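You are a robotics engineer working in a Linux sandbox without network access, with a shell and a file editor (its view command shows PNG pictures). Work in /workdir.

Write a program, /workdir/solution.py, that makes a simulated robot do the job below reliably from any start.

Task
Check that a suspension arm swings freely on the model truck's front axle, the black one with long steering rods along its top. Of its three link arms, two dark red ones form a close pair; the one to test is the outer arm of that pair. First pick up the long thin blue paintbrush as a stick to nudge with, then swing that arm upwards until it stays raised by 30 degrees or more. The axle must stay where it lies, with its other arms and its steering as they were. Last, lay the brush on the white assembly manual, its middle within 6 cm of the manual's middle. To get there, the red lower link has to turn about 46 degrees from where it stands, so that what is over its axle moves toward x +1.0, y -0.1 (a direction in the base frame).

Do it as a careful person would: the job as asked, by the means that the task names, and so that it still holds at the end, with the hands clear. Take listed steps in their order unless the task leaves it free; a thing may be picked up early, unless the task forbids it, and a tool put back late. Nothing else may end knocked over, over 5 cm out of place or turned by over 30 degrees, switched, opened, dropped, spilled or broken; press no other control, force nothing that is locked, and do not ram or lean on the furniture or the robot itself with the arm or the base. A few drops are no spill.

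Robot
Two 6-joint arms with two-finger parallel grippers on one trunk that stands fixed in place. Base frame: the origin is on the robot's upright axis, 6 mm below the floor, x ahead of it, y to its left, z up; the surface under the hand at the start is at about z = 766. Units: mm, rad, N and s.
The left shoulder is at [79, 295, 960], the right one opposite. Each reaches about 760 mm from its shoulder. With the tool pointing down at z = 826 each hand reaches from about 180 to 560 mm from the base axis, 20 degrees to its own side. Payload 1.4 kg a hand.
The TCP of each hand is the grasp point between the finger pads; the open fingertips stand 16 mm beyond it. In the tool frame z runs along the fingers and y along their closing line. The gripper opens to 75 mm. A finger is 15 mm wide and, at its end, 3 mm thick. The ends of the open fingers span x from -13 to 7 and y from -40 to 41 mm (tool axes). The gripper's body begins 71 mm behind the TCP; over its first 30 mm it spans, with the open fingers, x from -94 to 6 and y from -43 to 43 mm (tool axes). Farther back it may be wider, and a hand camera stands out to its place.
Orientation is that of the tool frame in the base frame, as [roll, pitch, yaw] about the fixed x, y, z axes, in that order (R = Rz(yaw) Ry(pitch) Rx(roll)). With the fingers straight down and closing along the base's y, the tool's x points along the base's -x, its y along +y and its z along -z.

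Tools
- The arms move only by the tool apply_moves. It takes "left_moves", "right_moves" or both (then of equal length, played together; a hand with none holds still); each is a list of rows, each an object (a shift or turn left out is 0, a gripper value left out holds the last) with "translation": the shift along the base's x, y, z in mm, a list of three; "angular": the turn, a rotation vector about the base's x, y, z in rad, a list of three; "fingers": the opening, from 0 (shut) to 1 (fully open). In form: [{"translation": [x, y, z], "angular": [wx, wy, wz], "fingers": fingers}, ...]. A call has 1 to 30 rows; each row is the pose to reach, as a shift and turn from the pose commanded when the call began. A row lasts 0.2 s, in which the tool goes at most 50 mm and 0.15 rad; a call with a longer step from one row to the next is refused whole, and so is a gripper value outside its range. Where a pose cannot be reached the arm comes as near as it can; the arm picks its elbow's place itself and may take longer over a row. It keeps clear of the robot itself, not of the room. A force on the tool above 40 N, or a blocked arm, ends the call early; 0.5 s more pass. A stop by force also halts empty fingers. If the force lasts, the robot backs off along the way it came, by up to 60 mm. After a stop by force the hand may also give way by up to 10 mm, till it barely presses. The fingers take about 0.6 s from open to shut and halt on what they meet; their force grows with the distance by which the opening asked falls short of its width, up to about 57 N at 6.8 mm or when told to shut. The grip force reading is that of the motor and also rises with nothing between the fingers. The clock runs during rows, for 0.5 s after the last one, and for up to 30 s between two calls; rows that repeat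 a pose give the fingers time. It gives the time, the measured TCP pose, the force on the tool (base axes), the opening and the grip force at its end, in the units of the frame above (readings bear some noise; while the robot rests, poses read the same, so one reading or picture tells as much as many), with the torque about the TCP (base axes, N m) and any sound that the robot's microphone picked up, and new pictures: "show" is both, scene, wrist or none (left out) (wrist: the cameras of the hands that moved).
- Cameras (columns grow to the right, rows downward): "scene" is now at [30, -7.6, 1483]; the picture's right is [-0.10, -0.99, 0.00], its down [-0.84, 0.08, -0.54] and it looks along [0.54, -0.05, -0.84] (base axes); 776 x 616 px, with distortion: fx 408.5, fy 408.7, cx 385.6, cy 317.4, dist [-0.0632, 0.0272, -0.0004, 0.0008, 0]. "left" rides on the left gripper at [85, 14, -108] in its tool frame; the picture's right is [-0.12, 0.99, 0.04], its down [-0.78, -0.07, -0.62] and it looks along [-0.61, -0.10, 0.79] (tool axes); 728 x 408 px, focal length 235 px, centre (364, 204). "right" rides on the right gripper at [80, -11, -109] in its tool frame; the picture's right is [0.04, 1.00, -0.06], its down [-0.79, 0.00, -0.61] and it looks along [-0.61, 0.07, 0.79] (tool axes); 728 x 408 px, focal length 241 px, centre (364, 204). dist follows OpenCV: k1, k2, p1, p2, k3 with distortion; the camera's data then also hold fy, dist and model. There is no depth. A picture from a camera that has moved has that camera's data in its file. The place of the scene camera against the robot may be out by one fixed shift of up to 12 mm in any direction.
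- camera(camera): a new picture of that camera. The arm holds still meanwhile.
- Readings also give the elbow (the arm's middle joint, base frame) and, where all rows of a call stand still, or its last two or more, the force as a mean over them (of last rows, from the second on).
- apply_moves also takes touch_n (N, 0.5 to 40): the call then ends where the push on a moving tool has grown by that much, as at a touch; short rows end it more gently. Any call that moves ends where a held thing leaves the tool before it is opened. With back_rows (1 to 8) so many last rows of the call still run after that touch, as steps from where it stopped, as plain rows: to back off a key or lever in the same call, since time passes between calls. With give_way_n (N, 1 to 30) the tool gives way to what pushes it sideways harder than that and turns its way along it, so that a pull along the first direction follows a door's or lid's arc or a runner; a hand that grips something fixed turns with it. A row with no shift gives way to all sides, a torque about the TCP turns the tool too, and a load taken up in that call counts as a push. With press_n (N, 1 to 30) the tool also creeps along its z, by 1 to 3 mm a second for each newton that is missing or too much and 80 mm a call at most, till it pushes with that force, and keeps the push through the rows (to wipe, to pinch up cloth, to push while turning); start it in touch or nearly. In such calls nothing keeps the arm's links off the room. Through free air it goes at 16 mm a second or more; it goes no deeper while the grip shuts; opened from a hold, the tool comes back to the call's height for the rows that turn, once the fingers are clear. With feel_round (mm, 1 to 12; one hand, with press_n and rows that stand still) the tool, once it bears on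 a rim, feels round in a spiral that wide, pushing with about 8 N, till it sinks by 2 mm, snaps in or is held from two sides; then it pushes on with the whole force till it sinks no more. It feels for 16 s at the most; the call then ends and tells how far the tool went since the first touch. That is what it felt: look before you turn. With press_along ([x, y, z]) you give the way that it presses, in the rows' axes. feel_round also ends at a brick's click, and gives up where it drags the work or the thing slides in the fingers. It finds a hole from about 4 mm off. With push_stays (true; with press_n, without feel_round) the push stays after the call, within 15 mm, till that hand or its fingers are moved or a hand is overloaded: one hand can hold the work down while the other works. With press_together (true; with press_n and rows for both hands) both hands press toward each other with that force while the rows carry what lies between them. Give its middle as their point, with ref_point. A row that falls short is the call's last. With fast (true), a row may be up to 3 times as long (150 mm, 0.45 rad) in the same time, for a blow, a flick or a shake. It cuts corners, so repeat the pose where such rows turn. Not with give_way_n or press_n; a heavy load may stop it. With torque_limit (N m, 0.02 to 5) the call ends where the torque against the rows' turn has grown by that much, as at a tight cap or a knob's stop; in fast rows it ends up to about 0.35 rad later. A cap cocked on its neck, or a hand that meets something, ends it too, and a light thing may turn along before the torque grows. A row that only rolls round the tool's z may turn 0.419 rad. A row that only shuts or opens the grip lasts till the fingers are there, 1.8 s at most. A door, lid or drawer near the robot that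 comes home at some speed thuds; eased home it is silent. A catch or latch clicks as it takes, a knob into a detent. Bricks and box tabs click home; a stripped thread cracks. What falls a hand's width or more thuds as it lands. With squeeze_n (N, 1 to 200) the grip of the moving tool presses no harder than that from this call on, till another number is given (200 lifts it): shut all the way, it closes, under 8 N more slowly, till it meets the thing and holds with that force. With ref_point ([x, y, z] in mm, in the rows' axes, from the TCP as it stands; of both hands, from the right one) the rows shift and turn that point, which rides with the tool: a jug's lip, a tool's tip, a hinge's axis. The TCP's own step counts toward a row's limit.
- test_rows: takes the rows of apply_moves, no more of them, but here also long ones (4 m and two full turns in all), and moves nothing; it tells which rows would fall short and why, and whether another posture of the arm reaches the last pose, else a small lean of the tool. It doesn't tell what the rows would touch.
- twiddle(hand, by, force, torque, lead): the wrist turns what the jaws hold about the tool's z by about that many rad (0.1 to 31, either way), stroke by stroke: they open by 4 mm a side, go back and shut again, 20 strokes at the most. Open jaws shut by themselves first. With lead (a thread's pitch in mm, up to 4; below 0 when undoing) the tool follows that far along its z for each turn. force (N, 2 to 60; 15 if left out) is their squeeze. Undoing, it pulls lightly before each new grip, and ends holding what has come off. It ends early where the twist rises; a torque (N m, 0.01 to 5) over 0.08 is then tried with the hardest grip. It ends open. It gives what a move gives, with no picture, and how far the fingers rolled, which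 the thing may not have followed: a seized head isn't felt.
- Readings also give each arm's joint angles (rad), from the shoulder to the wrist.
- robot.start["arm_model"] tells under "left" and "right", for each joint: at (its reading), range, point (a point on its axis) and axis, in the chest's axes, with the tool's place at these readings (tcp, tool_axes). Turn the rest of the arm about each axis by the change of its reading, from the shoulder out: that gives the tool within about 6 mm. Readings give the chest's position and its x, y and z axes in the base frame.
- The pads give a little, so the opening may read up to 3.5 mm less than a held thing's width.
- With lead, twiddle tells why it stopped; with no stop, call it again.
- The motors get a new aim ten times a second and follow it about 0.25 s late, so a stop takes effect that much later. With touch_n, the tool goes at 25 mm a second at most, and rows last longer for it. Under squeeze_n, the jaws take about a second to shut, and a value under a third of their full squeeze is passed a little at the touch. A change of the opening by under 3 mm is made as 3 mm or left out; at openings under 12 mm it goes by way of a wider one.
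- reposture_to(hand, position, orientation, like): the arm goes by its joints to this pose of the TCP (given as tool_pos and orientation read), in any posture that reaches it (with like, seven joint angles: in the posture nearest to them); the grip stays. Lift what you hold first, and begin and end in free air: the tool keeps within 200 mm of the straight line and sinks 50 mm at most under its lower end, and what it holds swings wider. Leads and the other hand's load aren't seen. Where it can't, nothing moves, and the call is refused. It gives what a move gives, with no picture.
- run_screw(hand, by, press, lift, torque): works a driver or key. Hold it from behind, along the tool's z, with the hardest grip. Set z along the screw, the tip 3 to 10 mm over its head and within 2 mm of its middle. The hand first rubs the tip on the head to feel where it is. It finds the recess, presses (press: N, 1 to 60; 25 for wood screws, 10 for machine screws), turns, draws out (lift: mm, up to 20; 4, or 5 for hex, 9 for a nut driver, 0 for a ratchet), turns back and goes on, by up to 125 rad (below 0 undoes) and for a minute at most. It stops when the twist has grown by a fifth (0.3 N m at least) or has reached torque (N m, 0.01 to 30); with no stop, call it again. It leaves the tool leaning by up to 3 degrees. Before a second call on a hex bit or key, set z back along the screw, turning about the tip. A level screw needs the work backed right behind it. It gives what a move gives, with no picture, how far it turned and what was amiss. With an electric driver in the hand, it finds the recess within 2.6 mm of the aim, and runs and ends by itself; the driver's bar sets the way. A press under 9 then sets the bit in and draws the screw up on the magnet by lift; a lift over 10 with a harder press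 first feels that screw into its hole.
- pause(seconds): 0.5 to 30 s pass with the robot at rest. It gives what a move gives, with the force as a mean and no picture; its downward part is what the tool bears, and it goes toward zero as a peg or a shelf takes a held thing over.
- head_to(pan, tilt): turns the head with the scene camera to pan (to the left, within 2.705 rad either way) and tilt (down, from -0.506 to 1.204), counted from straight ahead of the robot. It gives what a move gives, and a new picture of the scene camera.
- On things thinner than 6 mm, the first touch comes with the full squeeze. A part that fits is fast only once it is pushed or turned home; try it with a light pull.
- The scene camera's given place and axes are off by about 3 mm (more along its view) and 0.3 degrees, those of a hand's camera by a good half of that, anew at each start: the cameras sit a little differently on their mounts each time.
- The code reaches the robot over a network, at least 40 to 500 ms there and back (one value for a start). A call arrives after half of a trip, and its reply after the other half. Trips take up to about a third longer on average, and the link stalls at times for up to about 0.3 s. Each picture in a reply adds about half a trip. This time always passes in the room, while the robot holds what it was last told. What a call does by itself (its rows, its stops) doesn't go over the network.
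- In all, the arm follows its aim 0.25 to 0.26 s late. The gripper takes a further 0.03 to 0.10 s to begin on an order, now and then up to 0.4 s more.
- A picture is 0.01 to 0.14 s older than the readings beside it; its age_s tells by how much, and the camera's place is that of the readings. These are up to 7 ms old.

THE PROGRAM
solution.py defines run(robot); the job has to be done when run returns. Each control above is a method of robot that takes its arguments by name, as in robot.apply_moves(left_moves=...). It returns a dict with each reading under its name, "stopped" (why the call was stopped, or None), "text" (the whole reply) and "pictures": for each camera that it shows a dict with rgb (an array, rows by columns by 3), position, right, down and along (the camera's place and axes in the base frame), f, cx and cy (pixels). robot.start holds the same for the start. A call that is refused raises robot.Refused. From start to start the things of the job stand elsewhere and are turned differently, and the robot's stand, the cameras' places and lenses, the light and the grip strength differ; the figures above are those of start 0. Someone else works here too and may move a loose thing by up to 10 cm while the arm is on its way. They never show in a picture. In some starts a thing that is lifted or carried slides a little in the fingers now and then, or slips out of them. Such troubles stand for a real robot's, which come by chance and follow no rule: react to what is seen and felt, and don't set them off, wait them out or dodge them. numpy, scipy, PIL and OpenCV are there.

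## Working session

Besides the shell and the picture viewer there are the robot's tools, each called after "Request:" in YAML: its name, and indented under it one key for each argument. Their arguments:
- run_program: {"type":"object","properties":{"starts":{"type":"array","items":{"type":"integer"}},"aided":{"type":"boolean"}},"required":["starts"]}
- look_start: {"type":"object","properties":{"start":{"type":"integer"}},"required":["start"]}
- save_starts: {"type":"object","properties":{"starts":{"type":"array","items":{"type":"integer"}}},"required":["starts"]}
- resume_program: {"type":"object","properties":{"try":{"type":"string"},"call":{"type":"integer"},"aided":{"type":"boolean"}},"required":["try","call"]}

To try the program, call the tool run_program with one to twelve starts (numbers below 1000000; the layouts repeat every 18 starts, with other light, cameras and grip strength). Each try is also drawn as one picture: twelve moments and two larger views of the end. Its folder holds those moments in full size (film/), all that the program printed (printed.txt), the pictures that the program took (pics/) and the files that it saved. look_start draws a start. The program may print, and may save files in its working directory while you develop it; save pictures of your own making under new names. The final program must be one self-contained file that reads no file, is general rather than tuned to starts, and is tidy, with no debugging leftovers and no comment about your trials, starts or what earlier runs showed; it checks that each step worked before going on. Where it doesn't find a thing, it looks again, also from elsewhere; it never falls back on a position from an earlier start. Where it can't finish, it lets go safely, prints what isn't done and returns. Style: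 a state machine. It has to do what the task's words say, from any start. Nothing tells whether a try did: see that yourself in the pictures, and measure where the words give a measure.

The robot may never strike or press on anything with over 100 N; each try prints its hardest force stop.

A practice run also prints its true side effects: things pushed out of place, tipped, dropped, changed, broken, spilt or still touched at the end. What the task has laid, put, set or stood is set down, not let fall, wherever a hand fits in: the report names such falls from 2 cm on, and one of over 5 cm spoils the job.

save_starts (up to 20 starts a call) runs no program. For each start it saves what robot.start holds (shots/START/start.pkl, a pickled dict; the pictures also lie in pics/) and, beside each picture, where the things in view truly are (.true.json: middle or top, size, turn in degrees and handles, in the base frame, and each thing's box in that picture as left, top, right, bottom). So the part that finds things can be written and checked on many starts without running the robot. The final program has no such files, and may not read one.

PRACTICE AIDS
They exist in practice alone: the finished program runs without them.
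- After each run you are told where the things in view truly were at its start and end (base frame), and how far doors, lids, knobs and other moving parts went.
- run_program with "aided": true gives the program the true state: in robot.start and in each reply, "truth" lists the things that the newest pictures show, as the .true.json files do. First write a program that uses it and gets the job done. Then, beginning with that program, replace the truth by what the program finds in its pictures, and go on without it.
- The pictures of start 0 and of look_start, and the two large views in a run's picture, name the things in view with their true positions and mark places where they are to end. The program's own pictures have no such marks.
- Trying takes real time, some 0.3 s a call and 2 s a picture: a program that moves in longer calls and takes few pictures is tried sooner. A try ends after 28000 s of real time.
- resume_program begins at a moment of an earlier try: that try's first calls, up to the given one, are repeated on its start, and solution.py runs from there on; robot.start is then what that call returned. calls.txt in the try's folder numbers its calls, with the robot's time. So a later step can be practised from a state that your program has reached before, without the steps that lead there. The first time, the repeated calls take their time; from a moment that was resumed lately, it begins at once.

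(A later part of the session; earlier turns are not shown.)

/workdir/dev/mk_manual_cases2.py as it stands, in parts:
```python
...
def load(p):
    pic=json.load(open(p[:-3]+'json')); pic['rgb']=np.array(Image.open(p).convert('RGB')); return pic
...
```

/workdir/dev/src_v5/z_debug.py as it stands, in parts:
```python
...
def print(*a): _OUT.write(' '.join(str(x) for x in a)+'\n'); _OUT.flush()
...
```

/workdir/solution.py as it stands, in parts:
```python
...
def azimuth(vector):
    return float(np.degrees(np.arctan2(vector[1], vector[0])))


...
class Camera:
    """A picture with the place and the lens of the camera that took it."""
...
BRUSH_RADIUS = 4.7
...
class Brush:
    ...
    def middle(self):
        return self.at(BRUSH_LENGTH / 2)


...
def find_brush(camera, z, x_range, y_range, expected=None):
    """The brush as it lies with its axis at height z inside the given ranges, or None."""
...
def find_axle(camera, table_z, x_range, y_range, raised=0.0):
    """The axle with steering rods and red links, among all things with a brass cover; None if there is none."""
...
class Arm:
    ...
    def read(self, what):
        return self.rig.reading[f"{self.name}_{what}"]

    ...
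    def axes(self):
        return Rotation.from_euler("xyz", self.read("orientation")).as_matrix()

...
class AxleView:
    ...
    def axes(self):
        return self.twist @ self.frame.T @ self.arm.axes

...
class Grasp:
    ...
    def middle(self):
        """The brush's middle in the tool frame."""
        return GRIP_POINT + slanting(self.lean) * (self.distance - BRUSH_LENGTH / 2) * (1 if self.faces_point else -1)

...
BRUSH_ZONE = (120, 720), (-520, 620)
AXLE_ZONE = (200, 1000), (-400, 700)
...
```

Request:
run_program:
  starts: [1054,1055,1056,1057,1058,1059,1060,1061,1062]

```text
start 1054: the program ran to its end; ended at 190 s after 95 calls; force stops 0; side effects: none; picture: runs/055_start1054/film.png
truly, at the start (base frame, mm): grease brush middle [349.0, 65.0, 774.0], turned 140.0 degrees; red lower link middle [460.0, 298.0, 778.0], turned to -0.8 degrees (shut 0.0, open 53.0); assembly manual middle [558.0, -195.0, 772.0], turned 98.0 degrees; red upper link middle [466.0, 273.0, 787.0], turned to -0.6 degrees (shut 0.0, open 55.0); front lower link middle [472.0, 237.0, 784.0], turned to -0.7 degrees (shut 0.0, open 45.0); drag link middle [538.0, 243.0, 819.0], turned to 0.4 degrees (shut 0.0, open -70.0); tie rod middle [539.0, 262.0, 814.0], turned to -0.0 degrees (shut 0.0, open 33.0); front axle middle [527.0, 263.0, 787.0], turned 96.0 degrees; left steering knuckle middle [541.0, 177.0, 790.0], turned to 0.0 degrees (shut 0.0, open 32.0); right steering knuckle middle [523.0, 349.0, 790.0], turned to 0.0 degrees (shut 0.0, open 32.0); loop strap length middle [567.0, 50.0, 826.0], turned to -0.0 degrees (shut 0.0, open 75.0); link bracket middle [556.0, -36.0, 775.0], turned -52.0 degrees; servo lead middle [524.0, 111.0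, 774.0]; loop strap length middle [559.0, 58.0, 789.0], turned to -0.1 degrees (shut 0.0, open 75.0); battery tray middle [570.0, 70.0, 793.0], turned -113.0 degrees; manual page middle [558.0, -195.0, 775.0], its own corners [[710.0, -282.0, 776.0], [680.0, -69.0, 775.0], [405.0, -108.0, 775.0], [435.0, -321.0, 776.0]], 100% lying open
truly, at the end (base frame, mm): grease brush middle [566.0, -197.0, 780.0], turned -56.0 degrees; red lower link middle [474.0, 299.0, 813.0], turned to 42.8 degrees (shut 0.0, open 53.0); assembly manual middle [558.0, -195.0, 772.0], turned 98.0 degrees; upper case spine middle [448.0, 509.0, 777.0], turned to 0.2 degrees (shut 0.0, open 100.0); steering wheel middle [488.0, -642.0, 916.0], turned to -0.0 degrees (shut 0.0, open 35.0); bit handle middle [474.0, 487.0, 786.0], turned 130.0 degrees; tool case middle [492.0, 458.0, 779.0], turned -50.0 degrees; tool case lid middle [493.0, 455.0, 775.0], turned to 0.2 degrees (shut 0.0, open 100.0); hex bit middle [509.0, 481.0, 783.0], turned 130.0 degrees; hex bit middle [515.0, 471.0, 783.0], turned 130.0 degrees; hex bit middle [524.0, 463.0, 783.0], turned 130.0 degrees; hex bit middle [530.0, 453.0, 783.0], turned 130.0 degrees; right front stub shaft middle [520.0, 365.0, 787.0], turned to 0.0 degrees (shut 0.0, open 360.0); hex bit middle [538.0, 444.0, 783.0], turned 130.0 degrees; red upper link middle [466.0, 273.0, 787.0], turned to -1.0 degrees (shut 0.0, open 55.0); right steering knuckle middle [523.0, 349.0, 790.0], turned to 0.1 degrees (shut 0.0, open 32.0)
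truly, parts that move: red lower link turns from 0 (shut) to 53 (open) degrees: -0.8 at the start, -0.8 to 42.8 on the way, 42.8 at the end; red upper link turns from 0 (shut) to 55 (open) degrees: -0.6 at the start, -1 to -0.6 on the way, -1 at the end; front lower link turns from 0 (shut) to 45 (open) degrees: -0.7 at the start, -1 to -0.7 on the way, -1 at the end; drag link turns from 0 (shut) to -70 (open) degrees: 0.4 at the start, 0.4 to 0.7 on the way, 0.7 at the end; tie rod turns from 0 (shut) to 33 (open) degrees: -0 at the start, -0.1 to -0 on the way, -0.1 at the end; left steering knuckle turns from 0 (shut) to 32 (open) degrees: 0 at the start, 0 to 0.1 on the way, 0.1 at the end; right steering knuckle turns from 0 (shut) to 32 (open) degrees: 0 at the start, 0 to 0.1 on the way, 0.1 at the end; loop strap length turns from 0 (shut) to 75 (open) degrees: -0 at the start, -0 to -0 on the way, -0 at the end
Done: the arm stays raised by 41 degrees, and the brush lies 13 mm from the manual's middle.

start 1055: the program ran to its end; ended at 180 s after 95 calls; force stops 0; side effects: none; picture: runs/055_start1055/film.png
truly, at the start (base frame, mm): grease brush middle [342.0, -108.0, 773.0], turned -123.0 degrees; red lower link middle [460.0, 284.0, 776.0], turned to -1.1 degrees (shut 0.0, open 53.0); assembly manual middle [581.0, -216.0, 771.0], turned 95.0 degrees; red upper link middle [465.0, 259.0, 786.0], turned to -0.8 degrees (shut 0.0, open 55.0); front lower link middle [469.0, 222.0, 783.0], turned to -0.8 degrees (shut 0.0, open 45.0); servo plug middle [454.0, 163.0, 773.0], turned 24.0 degrees; loop strap length middle [512.0, 62.0, 813.0], turned to -0.7 degrees (shut 0.0, open 75.0); hook strap middle [560.0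, 21.0, 843.0], turned to -0.0 degrees (shut 0.0, open 75.0); drag link middle [534.0, 227.0, 817.0], turned to 0.3 degrees (shut 0.0, open -70.0); hook strap length middle [554.0, 25.0, 828.0], turned to -0.0 degrees (shut 0.0, open 75.0); hook strap length middle [546.0, 29.0, 812.0], turned to -0.1 degrees (shut 0.0, open 75.0); hook strap length middle [541.0, 33.0, 799.0], turned to -0.1 degrees (shut 0.0, open 75.0); servo lead middle [467.0, 107.0, 776.0]; tie rod middle [538.0, 246.0, 813.0], turned to -1.7 degrees (shut 0.0, open 33.0); link bracket middle [546.0, -54.0, 774.0], turned -76.0 degrees; front axle middle [526.0, 246.0, 786.0], turned 94.0 degrees
truly, at the end (base frame, mm): grease brush middle [598.0, -211.0, 779.0], turned -52.0 degrees; red lower link middle [475.0, 285.0, 812.0], turned to 43.3 degrees (shut 0.0, open 53.0); assembly manual middle [581.0, -216.0, 771.0], turned 95.0 degrees; upper case spine middle [498.0, 563.0, 776.0], turned to 0.1 degrees (shut 0.0, open 100.0); bit handle middle [513.0, 532.0, 786.0], turned 108.0 degrees; bind button middle [516.0, -545.0, 787.0], slid to -0.0 (shut 0.0, open 2.0); tool case middle [519.0, 498.0, 778.0], turned -72.0 degrees; receiver box middle [520.0, -516.0, 794.0], turned -119.0 degrees; tool case lid middle [519.0, 494.0, 774.0], turned to 0.2 degrees (shut 0.0, open 100.0); hex bit middle [544.0, 513.0, 782.0], turned 108.0 degrees; hex bit middle [547.0, 501.0, 782.0], turned 108.0 degrees; right front stub shaft middle [523.0, 348.0, 785.0], turned to 0.0 degrees (shut 0.0, open 360.0); hex bit middle [551.0, 490.0, 782.0], turned 108.0 degrees; radio switch middle [558.0, -666.0, 955.0], turned to -24.0 degrees (shut -24.0, open 24.0); hex bit middle [553.0, 478.0, 782.0],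 turned 108.0 degrees; right steering knuckle middle [525.0, 332.0, 789.0], turned to 1.8 degrees (shut 0.0, open 32.0)
truly, parts that move: red lower link turns from 0 (shut) to 53 (open) degrees: -1.1 at the start, -1.1 to 43.3 on the way, 43.3 at the end; red upper link turns from 0 (shut) to 55 (open) degrees: -0.8 at the start, -1.1 to -0.8 on the way, -1.1 at the end; front lower link turns from 0 (shut) to 45 (open) degrees: -0.8 at the start, -1.1 to -0.8 on the way, -1.1 at the end; loop strap length turns from 0 (shut) to 75 (open) degrees: -0.7 at the start, -1.1 to -0.7 on the way, -1.1 at the end; hook strap turns from 0 (shut) to 75 (open) degrees: -0 at the start, -0.1 to -0 on the way, -0.1 at the end; drag link turns from 0 (shut) to -70 (open) degrees: 0.3 at the start, 0.3 to 0.5 on the way, 0.5 at the end; hook strap length turns from 0 (shut) to 75 (open) degrees: -0 at the start, -0.2 to -0 on the way, -0.2 at the end; hook strap length turns from 0 (shut) to 75 (open) degrees: -0.1 at the start, -0.4 to -0.1 on the way, -0.4 at the end
Done: the arm stays raised by 43 degrees, and the brush lies 23 mm from the manual's middle.

start 1056: the program ran to its end; ended at 249 s after 132 calls; force stops 0; side effects: none; picture: runs/055_start1056/film.png
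truly, at the start (base frame, mm): grease brush middle [305.0, 2.0, 765.0], turned 176.0 degrees; red lower link middle [436.0, 312.0, 768.0], turned to -0.8 degrees (shut 0.0, open 53.0); assembly manual middle [460.0, -185.0, 763.0], turned -81.0 degrees; link bracket middle [433.0, 35.0, 765.0], turned -33.0 degrees; loop strap length middle [503.0, 47.0, 817.0], turned to -0.0 degrees (shut 0.0, open 75.0); loop strap length middle [499.0, 51.0, 812.0], turned to -0.1 degrees (shut 0.0, open 75.0); loop strap length middle [496.0, 53.0, 803.0], turned to -0.1 degrees (shut 0.0, open 75.0); red upper link middle [441.0, 287.0, 778.0], turned to -0.6 degrees (shut 0.0, open 55.0); loop strap length middle [495.0, 53.0, 793.0], turned to -0.1 degrees (shut 0.0, open 75.0); front lower link middle [443.0, 250.0, 775.0], turned to -0.6 degrees (shut 0.0, open 45.0); loop strap length middle [494.0, 53.0, 780.0], turned to -0.2 degrees (shut 0.0, open 75.0); servo lead middle [480.0, 99.0, 765.0]; drag link middle [510.0, 251.0, 810.0], turned to 0.4 degrees (shut 0.0, open -70.0); battery tray middle [503.0, 67.0, 784.0], turned -103.0 degrees; tie rod middle [513.0, 270.0, 804.0], turned to -0.0 degrees (shut 0.0, open 33.0); hook strap middle [556.0, 40.0, 839.0], turned to -0.0 degrees (shut 0.0, open 75.0)
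truly, at the end (base frame, mm): grease brush middle [467.0, -195.0, 771.0], turned -173.0 degrees; red lower link middle [451.0, 312.0, 804.0], turned to 43.3 degrees (shut 0.0, open 53.0); assembly manual middle [460.0, -185.0, 763.0], turned -81.0 degrees; steering wheel middle [436.0, -694.0, 907.0], turned to -0.0 degrees (shut 0.0, open 35.0); hex bit middle [487.0, 476.0, 773.0], turned 38.0 degrees; radio transmitter middle [476.0, -663.0, 868.0], turned -84.0 degrees; hex bit middle [496.0, 484.0, 773.0], turned 38.0 degrees; hex bit middle [504.0, 492.0, 773.0], turned 38.0 degrees; red upper link middle [441.0, 287.0, 778.0], turned to -0.8 degrees (shut 0.0, open 55.0); right front stub shaft middle [502.0, 374.0, 777.0], turned to 0.0 degrees (shut 0.0, open 360.0); hex bit middle [514.0, 497.0, 773.0], turned 38.0 degrees; tool case middle [511.0, 528.0, 770.0], turned -142.0 degrees; right steering knuckle middle [504.0, 357.0, 781.0], turned to 0.1 degrees (shut 0.0, open 32.0); tool case lid middle [508.0, 527.0, 765.0], turned to 0.2 degrees (shut 0.0, open 100.0); hex bit middle [523.0, 505.0, 773.0], turned 38.0 degrees; receiver box middle [535.0, -518.0, 786.0], turned -92.0 degrees
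truly, parts that move: red lower link turns from 0 (shut) to 53 (open) degrees: -0.8 at the start, -0.8 to 43.3 on the way, 43.3 at the end; loop strap length turns from 0 (shut) to 75 (open) degrees: -0 at the start, -0 to -0 on the way, -0 at the end; loop strap length turns from 0 (shut) to 75 (open) degrees: -0.1 at the start, -0.1 to -0.1 on the way, -0.1 at the end; loop strap length turns from 0 (shut) to 75 (open) degrees: -0.1 at the start, -0.1 to -0.1 on the way, -0.1 at the end; red upper link turns from 0 (shut) to 55 (open) degrees: -0.6 at the start, -0.8 to -0.6 on the way, -0.8 at the end; loop strap length turns from 0 (shut) to 75 (open) degrees: -0.1 at the start, -0.1 to -0.1 on the way, -0.1 at the end; front lower link turns from 0 (shut) to 45 (open) degrees: -0.6 at the start, -0.8 to -0.6 on the way, -0.8 at the end; loop strap length turns from 0 (shut) to 75 (open) degrees: -0.2 at the start, -0.2 to -0.2 on the way, -0.2 at the end
pick_up: the hand's camera does not find the brush
raise_link: the left arm was stopped: stopped in row 11 (left hand): the held thing left the tool; the commanded pose is now the measured one
Done: the arm stays raised by 41 degrees, and the brush lies 21 mm from the manual's middle.

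start 1057: the program ran to its end; ended at 186 s after 91 calls; force stops 0; side effects: none; picture: runs/055_start1057/film.png
truly, at the start (base frame, mm): grease brush middle [238.0, -38.0, 770.0], turned -163.0 degrees; red lower link middle [467.0, 249.0, 774.0], turned to -0.8 degrees (shut 0.0, open 53.0); assembly manual middle [456.0, -276.0, 768.0], turned 77.0 degrees; link bracket middle [423.0, -47.0, 770.0], turned -107.0 degrees; loop strap length middle [523.0, -41.0, 822.0], turned to -0.0 degrees (shut 0.0, open 75.0); red upper link middle [470.0, 223.0, 783.0], turned to -0.6 degrees (shut 0.0, open 55.0); loop strap length middle [522.0, -35.0, 817.0], turned to -0.0 degrees (shut 0.0, open 75.0); front lower link middle [470.0, 187.0, 780.0], turned to -0.6 degrees (shut 0.0, open 45.0); loop strap length middle [520.0, -32.0, 808.0], turned to -0.1 degrees (shut 0.0, open 75.0); loop strap length middle [519.0, -32.0, 798.0], turned to -0.1 degrees (shut 0.0, open 75.0); loop strap length middle [518.0, -32.0, 785.0], turned to -0.0 degrees (shut 0.0, open 75.0); drag link middle [536.0, 183.0, 815.0], turned to 0.4 degrees (shut 0.0, open -70.0); hook strap middle [567.0, -73.0, 844.0], turned to -0.0 degrees (shut 0.0, open 75.0); hook strap length middle [561.0, -69.0, 828.0], turned to -0.0 degrees (shut 0.0, open 75.0); tie rod middle [541.0, 202.0, 810.0], turned to -0.0 degrees (shut 0.0, open 33.0); hook strap length middle [555.0, -66.0, 811.0], turned to -0.0 degrees (shut 0.0, open 75.0)
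truly, at the end (base frame, mm): grease brush middle [474.0, -293.0, 776.0], turned 162.0 degrees; red lower link middle [483.0, 247.0, 810.0], turned to 44.8 degrees (shut 0.0, open 53.0); assembly manual middle [456.0, -276.0, 768.0], turned 77.0 degrees; receiver box middle [462.0, -573.0, 791.0], turned -33.0 degrees; upper case spine middle [513.0, 479.0, 772.0], turned to 0.2 degrees (shut 0.0, open 100.0); bit handle middle [534.0, 456.0, 781.0], turned 124.0 degrees; radio transmitter middle [477.0, -722.0, 873.0], turned -64.0 degrees; manual page middle [456.0, -276.0, 771.0], its own corners [[566.0, -413.0, 772.0], [616.0, -204.0, 771.0], [345.0, -140.0, 771.0], [296.0, -349.0, 772.0]], 100% lying open; tool case middle [548.0, 427.0, 774.0], turned -56.0 degrees; tool case lid middle [549.0, 424.0, 770.0], turned to 0.2 degrees (shut 0.0, open 100.0); hex bit middle [566.0, 446.0, 778.0], turned 124.0 degrees; hex bit middle [571.0, 436.0, 778.0], turned 124.0 degrees; right front stub shaft middle [536.0, 306.0, 782.0], turned to 0.0 degrees (shut 0.0, open 360.0); red upper link middle [470.0, 222.0, 783.0], turned to -1.0 degrees (shut 0.0, open 55.0); hex bit middle [578.0, 428.0, 778.0], turned 124.0 degrees; right steering knuckle middle [536.0, 289.0, 786.0], turned to 0.1 degrees (shut 0.0, open 32.0)
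truly, parts that move: red lower link turns from 0 (shut) to 53 (open) degrees: -0.8 at the start, -0.8 to 44.8 on the way, 44.8 at the end; loop strap length turns from 0 (shut) to 75 (open) degrees: -0 at the start, -0 to -0 on the way, -0 at the end; red upper link turns from 0 (shut) to 55 (open) degrees: -0.6 at the start, -1 to -0.6 on the way, -1 at the end; loop strap length turns from 0 (shut) to 75 (open) degrees: -0 at the start, -0 to -0 on the way, -0 at the end; front lower link turns from 0 (shut) to 45 (open) degrees: -0.6 at the start, -1 to -0.6 on the way, -1 at the end; loop strap length turns from 0 (shut) to 75 (open) degrees: -0.1 at the start, -0.1 to -0.1 on the way, -0.1 at the end; loop strap length turns from 0 (shut) to 75 (open) degrees: -0.1 at the start, -0.1 to -0.1 on the way, -0.1 at the end; loop strap length turns from 0 (shut) to 75 (open) degrees: -0 at the start, -0 to -0 on the way, -0 at the end
Done: the arm stays raised by 45 degrees, and the brush lies 25 mm from the manual's middle.

start 1058: the program ran to its end; ended at 246 s after 107 calls; force stops 0; side effects: none; picture: runs/055_start1058/film.png
truly, at the start (base frame, mm): grease brush middle [238.0, -77.0, 762.0], turned -99.0 degrees; red lower link middle [498.0, 266.0, 765.0], turned to -0.8 degrees (shut 0.0, open 53.0); assembly manual middle [473.0, -259.0, 760.0], turned -89.0 degrees; loop strap length middle [558.0, -5.0, 814.0], turned to -0.0 degrees (shut 0.0, open 75.0); loop strap length middle [556.0, 2.0, 814.0], turned to -0.0 degrees (shut 0.0, open 75.0); loop strap length middle [554.0, 8.0, 809.0], turned to -0.0 degrees (shut 0.0, open 75.0); loop strap length middle [552.0, 11.0, 800.0], turned to -0.1 degrees (shut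 0.0, open 75.0); link bracket middle [527.0, 6.0, 762.0], turned -40.0 degrees; loop strap length middle [550.0, 11.0, 790.0], turned to -0.1 degrees (shut 0.0, open 75.0); front lower link middle [499.0, 204.0, 772.0], turned to -0.6 degrees (shut 0.0, open 45.0); red upper link middle [500.0, 240.0, 775.0], turned to -0.6 degrees (shut 0.0, open 55.0); servo lead middle [511.0, 66.0, 762.0]; loop strap length middle [550.0, 11.0, 777.0], turned to -0.0 degrees (shut 0.0, open 75.0); hook strap length middle [598.0, -20.0, 820.0], turned to -0.0 degrees (shut 0.0, open 75.0); hook strap middle [604.0, -23.0, 836.0], turned to -0.0 degrees (shut 0.0, open 75.0); hook strap length middle [591.0, -18.0, 803.0], turned to -0.0 degrees (shut 0.0, open 75.0)
truly, at the end (base frame, mm): grease brush middle [486.0, -248.0, 768.0], turned -176.0 degrees; red lower link middle [509.0, 259.0, 801.0], turned to 43.4 degrees (shut 0.0, open 53.0); assembly manual middle [473.0, -259.0, 760.0], turned -89.0 degrees; steering wheel middle [410.0, -690.0, 904.0], turned to -0.0 degrees (shut 0.0, open 35.0); receiver box middle [410.0, -582.0, 783.0], turned -83.0 degrees; upper case spine middle [467.0, 447.0, 765.0], turned to 0.2 degrees (shut 0.0, open 100.0); bit handle middle [492.0, 426.0, 774.0], turned 130.0 degrees; tool case middle [510.0, 397.0, 767.0], turned -50.0 degrees; tool case lid middle [511.0, 394.0, 762.0], turned to 0.2 degrees (shut 0.0, open 100.0); throttle trigger middle [422.0, -732.0, 860.0], turned to -0.0 degrees (shut 0.0, open 22.0); hex bit middle [526.0, 419.0, 770.0], turned 130.0 degrees; hex bit middle [533.0, 410.0, 770.0], turned 130.0 degrees; radio transmitter middle [446.0, -726.0, 865.0], turned -166.0 degrees; servo horn middle [560.0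, -475.0, 800.0], turned to 25.0 degrees (shut 0.0, open 90.0); hex bit middle [541.0, 402.0, 770.0], turned 130.0 degrees; spare servo middle [551.0, -473.0, 777.0], turned -47.0 degrees
truly, parts that move: red lower link turns from 0 (shut) to 53 (open) degrees: -0.8 at the start, -0.8 to 43.4 on the way, 43.4 at the end; loop strap length turns from 0 (shut) to 75 (open) degrees: -0 at the start, -0 to -0 on the way, -0 at the end; loop strap length turns from 0 (shut) to 75 (open) degrees: -0 at the start, -0 to -0 on the way, -0 at the end; loop strap length turns from 0 (shut) to 75 (open) degrees: -0 at the start, -0 to -0 on the way, -0 at the end; loop strap length turns from 0 (shut) to 75 (open) degrees: -0.1 at the start, -0.1 to -0.1 on the way, -0.1 at the end; loop strap length turns from 0 (shut) to 75 (open) degrees: -0.1 at the start, -0.1 to -0.1 on the way, -0.1 at the end; front lower link turns from 0 (shut) to 45 (open) degrees: -0.6 at the start, -1.1 to -0.6 on the way, -1.1 at the end; red upper link turns from 0 (shut) to 55 (open) degrees: -0.6 at the start, -1.1 to -0.6 on the way, -1.1 at the end
choose_grasp: neither hand reaches the brush
choose_grasp: neither hand reaches the brush
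choose_grasp: neither hand reaches the brush
Done: the arm stays raised by 44 degrees, and the brush lies 18 mm from the manual's middle.

start 1059: the program ran to its end; ended at 186 s after 96 calls; force stops 0; side effects: none; picture: runs/055_start1059/film.png
truly, at the start (base frame, mm): grease brush middle [276.0, 24.0, 758.0], turned 82.0 degrees; red lower link middle [446.0, 295.0, 761.0], turned to -0.8 degrees (shut 0.0, open 53.0); assembly manual middle [481.0, -218.0, 756.0], turned -82.0 degrees; link bracket middle [438.0, -1.0, 758.0], turned -91.0 degrees; red upper link middle [451.0, 270.0, 771.0], turned to -0.6 degrees (shut 0.0, open 55.0); front lower link middle [454.0, 234.0, 768.0], turned to -0.6 degrees (shut 0.0, open 45.0); drag link middle [521.0, 236.0, 802.0], turned to 0.4 degrees (shut 0.0, open -70.0); right steering knuckle middle [513.0, 342.0, 774.0], turned to 0.0 degrees (shut 0.0, open 32.0); tie rod middle [523.0, 255.0, 797.0], turned to -0.0 degrees (shut 0.0, open 33.0); right front stub shaft middle [512.0, 358.0, 770.0], turned to 0.0 degrees (shut 0.0, open 360.0); loop strap length middle [537.0, 41.0, 810.0], turned to -0.0 degrees (shut 0.0, open 75.0); loop strap length middle [534.0, 47.0, 805.0], turned to -0.0 degrees (shut 0.0, open 75.0); loop strap length middle [532.0, 49.0, 796.0], turned to -0.1 degrees (shut 0.0, open 75.0); front axle middle [511.0, 256.0, 771.0], turned 92.0 degrees; servo lead middle [492.0, 103.0, 758.0]; loop strap length middle [530.0, 50.0, 785.0], turned to -0.1 degrees (shut 0.0, open 75.0)
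truly, at the end (base frame, mm): grease brush middle [479.0, -213.0, 764.0], turned -175.0 degrees; red lower link middle [462.0, 295.0, 798.0], turned to 45.1 degrees (shut 0.0, open 53.0); assembly manual middle [481.0, -218.0, 756.0], turned -82.0 degrees; hex bit middle [518.0, 453.0, 766.0], turned 48.0 degrees; receiver box middle [522.0, -480.0, 779.0], turned -62.0 degrees; steering wheel middle [492.0, -711.0, 900.0], turned to -0.0 degrees (shut 0.0, open 35.0); hex bit middle [525.0, 462.0, 766.0], turned 48.0 degrees; right front stub shaft middle [510.0, 358.0, 770.0], turned to 0.0 degrees (shut 0.0, open 360.0); hex bit middle [532.0, 471.0, 766.0], turned 48.0 degrees; tool case middle [532.0, 510.0, 763.0], turned -132.0 degrees; tool case lid middle [529.0, 508.0, 758.0], turned to 0.2 degrees (shut 0.0, open 100.0); right steering knuckle middle [512.0, 342.0, 774.0], turned to 0.1 degrees (shut 0.0, open 32.0); red upper link middle [451.0, 269.0, 771.0], turned to -0.8 degrees (shut 0.0, open 55.0); hex bit middle [541.0, 479.0, 766.0], turned 48.0 degrees; hex bit middle [548.0, 488.0, 766.0], turned 48.0 degrees; hex bit middle [557.0, 496.0, 766.0], turned 48.0 degrees
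truly, parts that move: red lower link turns from 0 (shut) to 53 (open) degrees: -0.8 at the start, -0.8 to 45.1 on the way, 45.1 at the end; red upper link turns from 0 (shut) to 55 (open) degrees: -0.6 at the start, -0.8 to -0.6 on the way, -0.8 at the end; front lower link turns from 0 (shut) to 45 (open) degrees: -0.6 at the start, -0.8 to -0.6 on the way, -0.8 at the end; drag link turns from 0 (shut) to -70 (open) degrees: 0.4 at the start, 0.4 to 0.5 on the way, 0.5 at the end; right steering knuckle turns from 0 (shut) to 32 (open) degrees: 0 at the start, 0 to 0.1 on the way, 0.1 at the end; tie rod turns from 0 (shut) to 33 (open) degrees: -0 at the start, -0.1 to -0 on the way, -0.1 at the end; right front stub shaft turns from 0 (shut) to 360 (open) degrees: 0 at the start, 0 to 0 on the way, 0 at the end; loop strap length turns from 0 (shut) to 75 (open) degrees: -0 at the start, -0 to -0 on the way, -0 at the end
Done: the arm stays raised by 44 degrees, and the brush lies 3 mm from the manual's middle.

start 1060: the program ran to its end; ended at 171 s after 84 calls; force stops 0; side effects: none; picture: runs/055_start1060/film.png
truly, at the start (base frame, mm): grease brush middle [243.0, 57.0, 771.0], turned -49.0 degrees; red lower link middle [463.0, 239.0, 775.0], turned to -0.8 degrees (shut 0.0, open 53.0); assembly manual middle [467.0, -267.0, 769.0], turned 88.0 degrees; hook strap middle [490.0, -31.0, 845.0], turned to -0.0 degrees (shut 0.0, open 75.0); loop strap middle [463.0, 4.0, 813.0], turned to -0.0 degrees (shut 0.0, open 75.0); loop strap length middle [472.0, 11.0, 820.0], turned to -0.0 degrees (shut 0.0, open 75.0); hook strap length middle [489.0, -24.0, 830.0], turned to -0.0 degrees (shut 0.0, open 75.0); loop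 strap length middle [480.0, 17.0, 824.0], turned to -0.0 degrees (shut 0.0, open 75.0); hook strap length middle [488.0, -17.0, 813.0], turned to -0.0 degrees (shut 0.0, open 75.0); loop strap length middle [485.0, 23.0, 823.0], turned to -0.0 degrees (shut 0.0, open 75.0); hook strap length middle [487.0, -12.0, 799.0], turned to -0.0 degrees (shut 0.0, open 75.0); loop strap length middle [489.0, 28.0, 818.0], turned to -0.0 degrees (shut 0.0, open 75.0); hook strap length middle [488.0, -10.0, 786.0], turned to -0.0 degrees (shut 0.0, open 75.0); loop strap length middle [490.0, 33.0, 787.0], turned to -0.0 degrees (shut 0.0, open 75.0); red upper link middle [466.0, 214.0, 784.0], turned to -0.6 degrees (shut 0.0, open 55.0); battery tray middle [505.0, 27.0, 790.0], turned 179.0 degrees
truly, at the end (base frame, mm): grease brush middle [475.0, -280.0, 777.0], turned 177.0 degrees; red lower link middle [478.0, 239.0, 810.0], turned to 42.6 degrees (shut 0.0, open 53.0); assembly manual middle [467.0, -267.0, 769.0], turned 88.0 degrees; steering wheel middle [414.0, -717.0, 913.0], turned to -0.0 degrees (shut 0.0, open 35.0); receiver box middle [453.0, -572.0, 793.0], turned -107.0 degrees; bind button middle [456.0, -601.0, 785.0], slid to -0.0 (shut 0.0, open 2.0); upper case spine middle [519.0, 499.0, 775.0], turned to 0.2 degrees (shut 0.0, open 100.0); radio transmitter middle [464.0, -706.0, 874.0], turned -109.0 degrees; bit handle middle [535.0, 468.0, 784.0], turned 108.0 degrees; tool case middle [541.0, 432.0, 777.0], turned -72.0 degrees; tool case lid middle [541.0, 429.0, 772.0], turned to 0.2 degrees (shut 0.0, open 100.0); servo horn middle [567.0, -445.0, 809.0], turned to 25.0 degrees (shut 0.0, open 90.0); spare servo middle [557.0, -445.0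, 786.0], turned -37.0 degrees; hex bit middle [566.0, 448.0, 780.0], turned 108.0 degrees; manual page middle [467.0, -267.0, 772.0], its own corners [[603.0, -379.0, 773.0], [609.0, -164.0, 772.0], [331.0, -156.0, 772.0], [325.0, -371.0, 773.0]], 100% lying open; hex bit middle [568.0, 436.0, 780.0], turned 108.0 degrees
truly, parts that move: red lower link turns from 0 (shut) to 53 (open) degrees: -0.8 at the start, -0.8 to 42.6 on the way, 42.6 at the end; hook strap turns from 0 (shut) to 75 (open) degrees: -0 at the start, -0 to -0 on the way, -0 at the end; loop strap turns from 0 (shut) to 75 (open) degrees: -0 at the start, -0 to -0 on the way, -0 at the end; loop strap length turns from 0 (shut) to 75 (open) degrees: -0 at the start, -0 to -0 on the way, -0 at the end; hook strap length turns from 0 (shut) to 75 (open) degrees: -0 at the start, -0 to -0 on the way, -0 at the end; loop strap length turns from 0 (shut) to 75 (open) degrees: -0 at the start, -0 to -0 on the way, -0 at the end; hook strap length turns from 0 (shut) to 75 (open) degrees: -0 at the start, -0 to -0 on the way, -0 at the end; loop strap length turns from 0 (shut) to 75 (open) degrees: -0 at the start, -0 to -0 on the way, -0 at the end
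Done: the arm stays raised by 41 degrees, and the brush lies 20 mm from the manual's middle.

start 1061: the program ran to its end; ended at 146 s after 73 calls; force stops 0; side effects: none; picture: runs/055_start1061/film.png
truly, at the start (base frame, mm): grease brush middle [329.0, -52.0, 766.0], turned -103.0 degrees; red lower link middle [489.0, 257.0, 770.0], turned to -0.8 degrees (shut 0.0, open 53.0); assembly manual middle [519.0, -239.0, 764.0], turned 2.0 degrees; red upper link middle [492.0, 232.0, 779.0], turned to -0.6 degrees (shut 0.0, open 55.0); front lower link middle [493.0, 195.0, 776.0], turned to -0.6 degrees (shut 0.0, open 45.0); hex bit middle [469.0, 432.0, 774.0], turned 31.0 degrees; tie rod middle [564.0, 211.0, 806.0], turned to -0.0 degrees (shut 0.0, open 33.0); drag link middle [560.0, 193.0, 811.0], turned to 0.4 degrees (shut 0.0, open -70.0); right steering knuckle middle [559.0, 299.0, 782.0], turned to 0.0 degrees (shut 0.0, open 32.0); hex bit middle [477.0, 439.0, 774.0], turned 31.0 degrees; right front stub shaft middle [558.0, 316.0, 778.0], turned to 0.0 degrees (shut 0.0, open 360.0); front axle middle [552.0, 213.0, 779.0], turned 89.0 degrees; hex bit middle [486.0, 445.0, 774.0], turned 31.0 degrees; hex bit middle [497.0, 449.0, 774.0], turned 31.0 degrees; hex bit middle [505.0, 456.0, 774.0], turned 31.0 degrees; hex bit middle [515.0, 460.0, 774.0], turned 31.0 degrees
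truly, at the end (base frame, mm): grease brush middle [524.0, -245.0, 772.0], turned -88.0 degrees; red lower link middle [505.0, 256.0, 805.0], turned to 44.4 degrees (shut 0.0, open 53.0); assembly manual middle [519.0, -239.0, 764.0], turned 2.0 degrees; hex bit middle [469.0, 432.0, 774.0], turned 31.0 degrees; steering wheel middle [419.0, -713.0, 908.0], turned to -0.0 degrees (shut 0.0, open 35.0); hex bit middle [477.0, 439.0, 774.0], turned 31.0 degrees; hex bit middle [486.0, 445.0, 774.0], turned 31.0 degrees; hex bit middle [497.0, 449.0, 774.0], turned 31.0 degrees; tool case middle [497.0, 479.0, 770.0], turned -149.0 degrees; tool case lid middle [494.0, 478.0, 766.0], turned to 0.2 degrees (shut 0.0, open 100.0); hex bit middle [505.0, 456.0, 774.0], turned 31.0 degrees; receiver box middle [491.0, -557.0, 787.0], turned -37.0 degrees; hex bit middle [515.0, 460.0, 774.0], turned 31.0 degrees; bit handle middle [527.0, 492.0, 777.0], turned 31.0 degrees; radio transmitter middle [470.0, -716.0, 869.0], turned -126.0 degrees; servo horn middle [583.0, -425.0, 804.0], turned to 25.0 degrees (shut 0.0, open 90.0)
truly, parts that move: red lower link turns from 0 (shut) to 53 (open) degrees: -0.8 at the start, -0.8 to 44.4 on the way, 44.4 at the end; red upper link turns from 0 (shut) to 55 (open) degrees: -0.6 at the start, -0.8 to -0.6 on the way, -0.8 at the end; front lower link turns from 0 (shut) to 45 (open) degrees: -0.6 at the start, -0.8 to -0.6 on the way, -0.8 at the end; tie rod turns from 0 (shut) to 33 (open) degrees: -0 at the start, -0.1 to -0 on the way, -0.1 at the end; drag link turns from 0 (shut) to -70 (open) degrees: 0.4 at the start, 0.4 to 0.6 on the way, 0.6 at the end; right steering knuckle turns from 0 (shut) to 32 (open) degrees: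 0 at the start, 0 to 0.1 on the way, 0.1 at the end; right front stub shaft turns from 0 (shut) to 360 (open) degrees: 0 at the start, 0 to 0 on the way, 0 at the end; tool case lid turns from 0 (shut) to 100 (open) degrees: 0.2 at the start, 0.2 to 0.2 on the way, 0.2 at the end
Done: the arm stays raised by 45 degrees, and the brush lies 16 mm from the manual's middle.

start 1062: the program ran to its end; ended at 184 s after 97 calls; force stops 0; side effects: none; picture: runs/055_start1062/film.png
truly, at the start (base frame, mm): grease brush middle [238.0, -121.0, 771.0], turned -77.0 degrees; red lower link middle [503.0, 267.0, 774.0], turned to -0.8 degrees (shut 0.0, open 53.0); assembly manual middle [487.0, -194.0, 769.0], turned -97.0 degrees; red upper link middle [505.0, 241.0, 784.0], turned to -0.6 degrees (shut 0.0, open 55.0); front lower link middle [503.0, 205.0, 781.0], turned to -0.6 degrees (shut 0.0, open 45.0); drag link middle [569.0, 197.0, 815.0], turned to 0.4 degrees (shut 0.0, open -70.0); tie rod middle [574.0, 216.0, 810.0], turned to -0.0 degrees (shut 0.0, open 33.0); right steering knuckle middle [576.0, 303.0, 787.0], turned to 0.0 degrees (shut 0.0, open 32.0); front axle middle [562.0, 218.0, 784.0], turned 84.0 degrees; right front stub shaft middle [577.0, 320.0, 783.0], turned to 0.0 degrees (shut 0.0, open 360.0); left steering knuckle middle [559.0, 132.0, 787.0], turned to 0.0 degrees (shut 0.0, open 32.0); link bracket middle [495.0, -39.0, 771.0], turned 5.0 degrees; servo lead middle [520.0, 65.0, 771.0]; manual page middle [487.0, -194.0, 772.0], its own corners [[362.0, -71.0, 773.0], [336.0, -284.0, 772.0], [612.0, -317.0, 772.0], [638.0, -104.0, 773.0]], 100% lying open; loop strap length middle [557.0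, 3.0, 823.0], turned to -0.0 degrees (shut 0.0, open 75.0); loop strap length middle [555.0, 8.0, 818.0], turned to -0.0 degrees (shut 0.0, open 75.0)
truly, at the end (base frame, mm): grease brush middle [492.0, -204.0, 777.0], turned 176.0 degrees; red lower link middle [519.0, 265.0, 809.0], turned to 43.0 degrees (shut 0.0, open 53.0); assembly manual middle [487.0, -194.0, 769.0], turned -97.0 degrees; radio switch middle [390.0, -689.0, 952.0], turned to -24.0 degrees (shut -24.0, open 24.0); radio transmitter middle [409.0, -701.0, 874.0], turned -66.0 degrees; receiver box middle [464.0, -559.0, 792.0], turned -69.0 degrees; steering wheel middle [381.0, -744.0, 913.0], turned to -0.0 degrees (shut 0.0, open 35.0); servo horn middle [563.0, -476.0, 809.0], turned to 25.0 degrees (shut 0.0, open 90.0); spare servo middle [554.0, -476.0, 785.0], turned -36.0 degrees; red upper link middle [505.0, 241.0, 784.0], turned to -0.8 degrees (shut 0.0, open 55.0); right front stub shaft middle [577.0, 320.0, 783.0], turned to 0.0 degrees (shut 0.0, open 360.0); pack lead middle [566.0, -616.0, 770.0]; right steering knuckle middle [576.0, 303.0, 787.0], turned to 0.1 degrees (shut 0.0, open 32.0); tool case middle [607.0, 431.0, 776.0], turned -99.0 degrees; tool case lid middle [606.0, 428.0, 772.0], turned to 0.2 degrees (shut 0.0, open 100.0); teal pack's plug middle [586.0, -577.0, 770.0], turned -173.0 degrees
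truly, parts that move: red lower link turns from 0 (shut) to 53 (open) degrees: -0.8 at the start, -0.8 to 43 on the way, 43 at the end; red upper link turns from 0 (shut) to 55 (open) degrees: -0.6 at the start, -0.8 to -0.6 on the way, -0.8 at the end; front lower link turns from 0 (shut) to 45 (open) degrees: -0.6 at the start, -0.8 to -0.6 on the way, -0.8 at the end; drag link turns from 0 (shut) to -70 (open) degrees: 0.4 at the start, 0.4 to 0.6 on the way, 0.6 at the end; tie rod turns from 0 (shut) to 33 (open) degrees: -0 at the start, -0.1 to -0 on the way, -0.1 at the end; right steering knuckle turns from 0 (shut) to 32 (open) degrees: 0 at the start, 0 to 0.1 on the way, 0.1 at the end; right front stub shaft turns from 0 (shut) to 360 (open) degrees: 0 at the start, 0 to 0 on the way, 0 at the end; left steering knuckle turns from 0 (shut) to 32 (open) degrees: 0 at the start, 0 to 0.1 on the way, 0.1 at the end
Done: the arm stays raised by 43 degrees, and the brush lies 17 mm from the manual's middle.
```

```bash
cd /workdir; for d in runs/055_*; do echo "$d: $(cat $d/printed.txt | tr '\n' '|')"; done
```

```text
runs/055_start1054: Done: the arm stays raised by 41 degrees, and the brush lies 13 mm from the manual's middle.|
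runs/055_start1055: Done: the arm stays raised by 43 degrees, and the brush lies 23 mm from the manual's middle.|
runs/055_start1056: pick_up: the hand's camera does not find the brush|raise_link: the left arm was stopped: stopped in row 11 (left hand): the held thing left the tool; the commanded pose is now the measured one|Done: the arm stays raised by 41 degrees, and the brush lies 21 mm from the manual's middle.|
runs/055_start1057: Done: the arm stays raised by 45 degrees, and the brush lies 25 mm from the manual's middle.|
runs/055_start1058: choose_grasp: neither hand reaches the brush|choose_grasp: neither hand reaches the brush|choose_grasp: neither hand reaches the brush|Done: the arm stays raised by 44 degrees, and the brush lies 18 mm from the manual's middle.|
runs/055_start1059: Done: the arm stays raised by 44 degrees, and the brush lies 3 mm from the manual's middle.|
runs/055_start1060: Done: the arm stays raised by 41 degrees, and the brush lies 20 mm from the manual's middle.|
runs/055_start1061: Done: the arm stays raised by 45 degrees, and the brush lies 16 mm from the manual's middle.|
runs/055_start1062: Done: the arm stays raised by 43 degrees, and the brush lies 17 mm from the manual's middle.|
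```

```bash
cd /workdir; ls runs/055_start1058/pics/*.png | xargs -n1 basename | tr '\n' ' '; echo; ls runs/055_start1056/pics/*.png | xargs -n1 basename | tr '\n' ' '; cat > dev/t_run.py <<'E'
import json,sys,glob,numpy as np
from PIL import Image
exec(open('/workdir/solution.py').read())
d=sys.argv[1]; z=float(sys.argv[2])
for p in sorted(glob.glob(d+'/pics/*.png')):
    if 'scene' not in p and int(p.split('/')[-1][:3])>int(sys.argv[3]): continue
    pic=json.load(open(p[:-3]+'json')); pic['rgb']=np.array(Image.open(p).convert('RGB')); c=Camera(pic)
    b=find_brush(c,z+BRUSH_RADIUS,*BRUSH_ZONE); a=find_axle(c,z,*AXLE_ZONE) if 'scene' in p else None
    print(p.split('/')[-1],c.position,b and (b.middle.round(1),round(azimuth(b.along),1)),a and (a.origin.round(1),round(azimuth(a.axes[:,0]),1)))
E
echo; python dev/t_run.py runs/055_start1058 764 40; python dev/t_run.py runs/055_start1056 764 45
```

```text
000_left.png 000_right.png 000_scene.png 004_scene.png 008_left.png 014_right.png 016_right.png 020_right.png 022_right.png 027_right.png 042_scene.png 046_left.png 048_left.png 054_left.png 059_left.png 063_left.png 065_left.png 069_left.png 071_left.png 074_left.png 076_left.png 078_left.png 082_left.png 085_left.png 087_left.png 093_left.png 103_scene.png 107_right.png 109_right.png 111_right.png 123_scene.png 124_scene.png 125_scene.png 126_scene.png 130_left.png 
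000_left.png 000_right.png 000_scene.png 004_scene.png 008_left.png 010_left.png 012_left.png 027_scene.png 031_left.png 033_left.png 037_scene.png 041_right.png 043_right.png 045_right.png 059_scene.png 063_left.png 065_left.png 070_left.png 074_left.png 078_scene.png 081_left.png 084_left.png 087_left.png 092_left.png 096_left.png 098_left.png 101_left.png 104_left.png 106_left.png 108_left.png 111_left.png 114_left.png 116_left.png 118_left.png 124_left.png 134_scene.png 137_right.png 140_right.png 142_right.png 153_scene.png 157_left.png 
000_left.png [ 256.3  218.4 1096.3] (array([247.3, -83.9, 768.7]), -99.7) None
000_right.png [ 246.9  -55.9 1031. ] (array([228.5, -60.6, 768.7]), -104.2) None
000_scene.png [1.430e+01 1.200e+00 1.469e+03] (array([237.6, -72. , 768.7]), -98.5) (array([546. , 267.7, 764. ]), -5.0)
004_scene.png [ 3.0100e+01 -1.0000e-01  1.4826e+03] (array([237.2, -73.1, 768.7]), -98.4) (array([546. , 266.7, 764. ]), -5.0)
008_left.png [258.4   2.2 986.6] (array([222.8, -99.9, 768.7]), -100.2) None
014_right.png [ 209.8 -198.4  957.4] (array([232.3, -76. , 768.7]), -100.8) None
016_right.png [ 220.5 -171.3  916.6] (array([ 195.8, -145.4,  768.7]), -102.4) None
020_right.png [ 209.6 -201.3  953.3] (array([ 196.5, -146.5,  768.7]), -102.7) None
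022_right.png [ 206.4 -229.7  913.7] (array([ 197.9, -150.1,  768.7]), -102.5) None
027_right.png [ 207.  -231.9  881.5] (array([ 198.6, -151.1,  768.7]), -102.6) None
042_scene.png [ 3.0100e+01 -1.0000e-01  1.4827e+03] (array([289.8, 143.3, 768.7]), -37.2) (array([545.8, 266.8, 764. ]), -5.0)
103_scene.png [ 3.0100e+01 -1.0000e-01  1.4827e+03] (array([291.2,  35.6, 768.7]), -78.0) (array([540.1, 265.3, 764. ]), 1.0)
123_scene.png [ 3.0100e+01 -1.0000e-01  1.4827e+03] (array([ 490.8, -241.6,  768.7]), -175.9) (array([540.3, 265.3, 764. ]), 1.0)
124_scene.png [ 3.0100e+01 -1.0000e-01  1.4827e+03] (array([ 490.2, -241.7,  768.7]), -175.9) (array([540.2, 265.3, 764. ]), 1.0)
125_scene.png [ 3.0100e+01 -1.0000e-01  1.4827e+03] (array([ 490.5, -241.7,  768.7]), -175.9) (array([540.2, 265.3, 764. ]), 1.0)
126_scene.png [ 3.0100e+01 -1.0000e-01  1.4827e+03] (array([ 490.2, -241.7,  768.7]), -175.9) (array([540.2, 264.9, 764. ]), 1.0)
000_left.png [ 200.3  285.8 1110.8] (array([322.7,  -7.2, 768.7]), -179.8) None
000_right.png [ 191.1  -12.2 1061.4] (array([299.8,  13.5, 768.7]), 177.9) None
000_scene.png [  33.7    3.6 1486.8] (array([303.3,  -7.5, 768.7]), 176.0) (array([486.7, 298.6, 764. ]), 0.0)
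004_scene.png [  30.1   -0.  1482.7] (array([303.4,  -7.4, 768.7]), 175.9) (array([484.9, 299.4, 764. ]), 1.0)
008_left.png [202.7  12.9 958.2] (array([296.8,  -5.3, 768.7]), 179.9) None
010_left.png [197.8   8.3 915.9] (array([297.2,  -2.9, 768.7]), 179.8) None
012_left.png [199.6   9.8 888.6] (array([298. ,  -1.6, 768.7]), -180.0) None
027_scene.png [  30.1   -0.  1482.6] (array([282.4, 134.3, 768.7]), -104.0) (array([484.9, 299.7, 764. ]), 1.0)
031_left.png [314.3 206.5 982.1] (array([277.3, 140. , 768.7]), -101.2) None
033_left.png [302.4 211.7 941.5] None None
037_scene.png [  30.1   -0.  1482.6] (array([227.7,  98.7, 768.7]), -110.4) (array([484.9, 299.8, 764. ]), 1.0)
041_right.png [194.9   7.4 960.7] (array([223.9, 113.9, 768.7]), -109.6) None
043_right.png [194.   22.7 917.6] (array([223.6, 113.4, 768.7]), -109.7) None
045_right.png [193.4  22.  888.9] (array([224.2, 112.8, 768.7]), -109.9) None
059_scene.png [  30.1   -0.  1482.6] (array([285.2, 123.3, 768.7]), -50.9) (array([484.9, 299.6, 764. ]), 1.0)
078_scene.png [  30.1   -0.  1482.6] (array([285.3, 161.9, 768.7]), -13.5) (array([484.9, 299.8, 764. ]), 1.0)
134_scene.png [  30.1   -0.  1482.6] (array([289.3,   2.7, 768.7]), -82.8) (array([484.9, 299.7, 764. ]), 1.0)
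153_scene.png [  30.1   -0.  1482.6] (array([ 722.5, -428.7,  768.7]), 87.8) (array([484.9, 299.7, 764. ]), 1.0)
```

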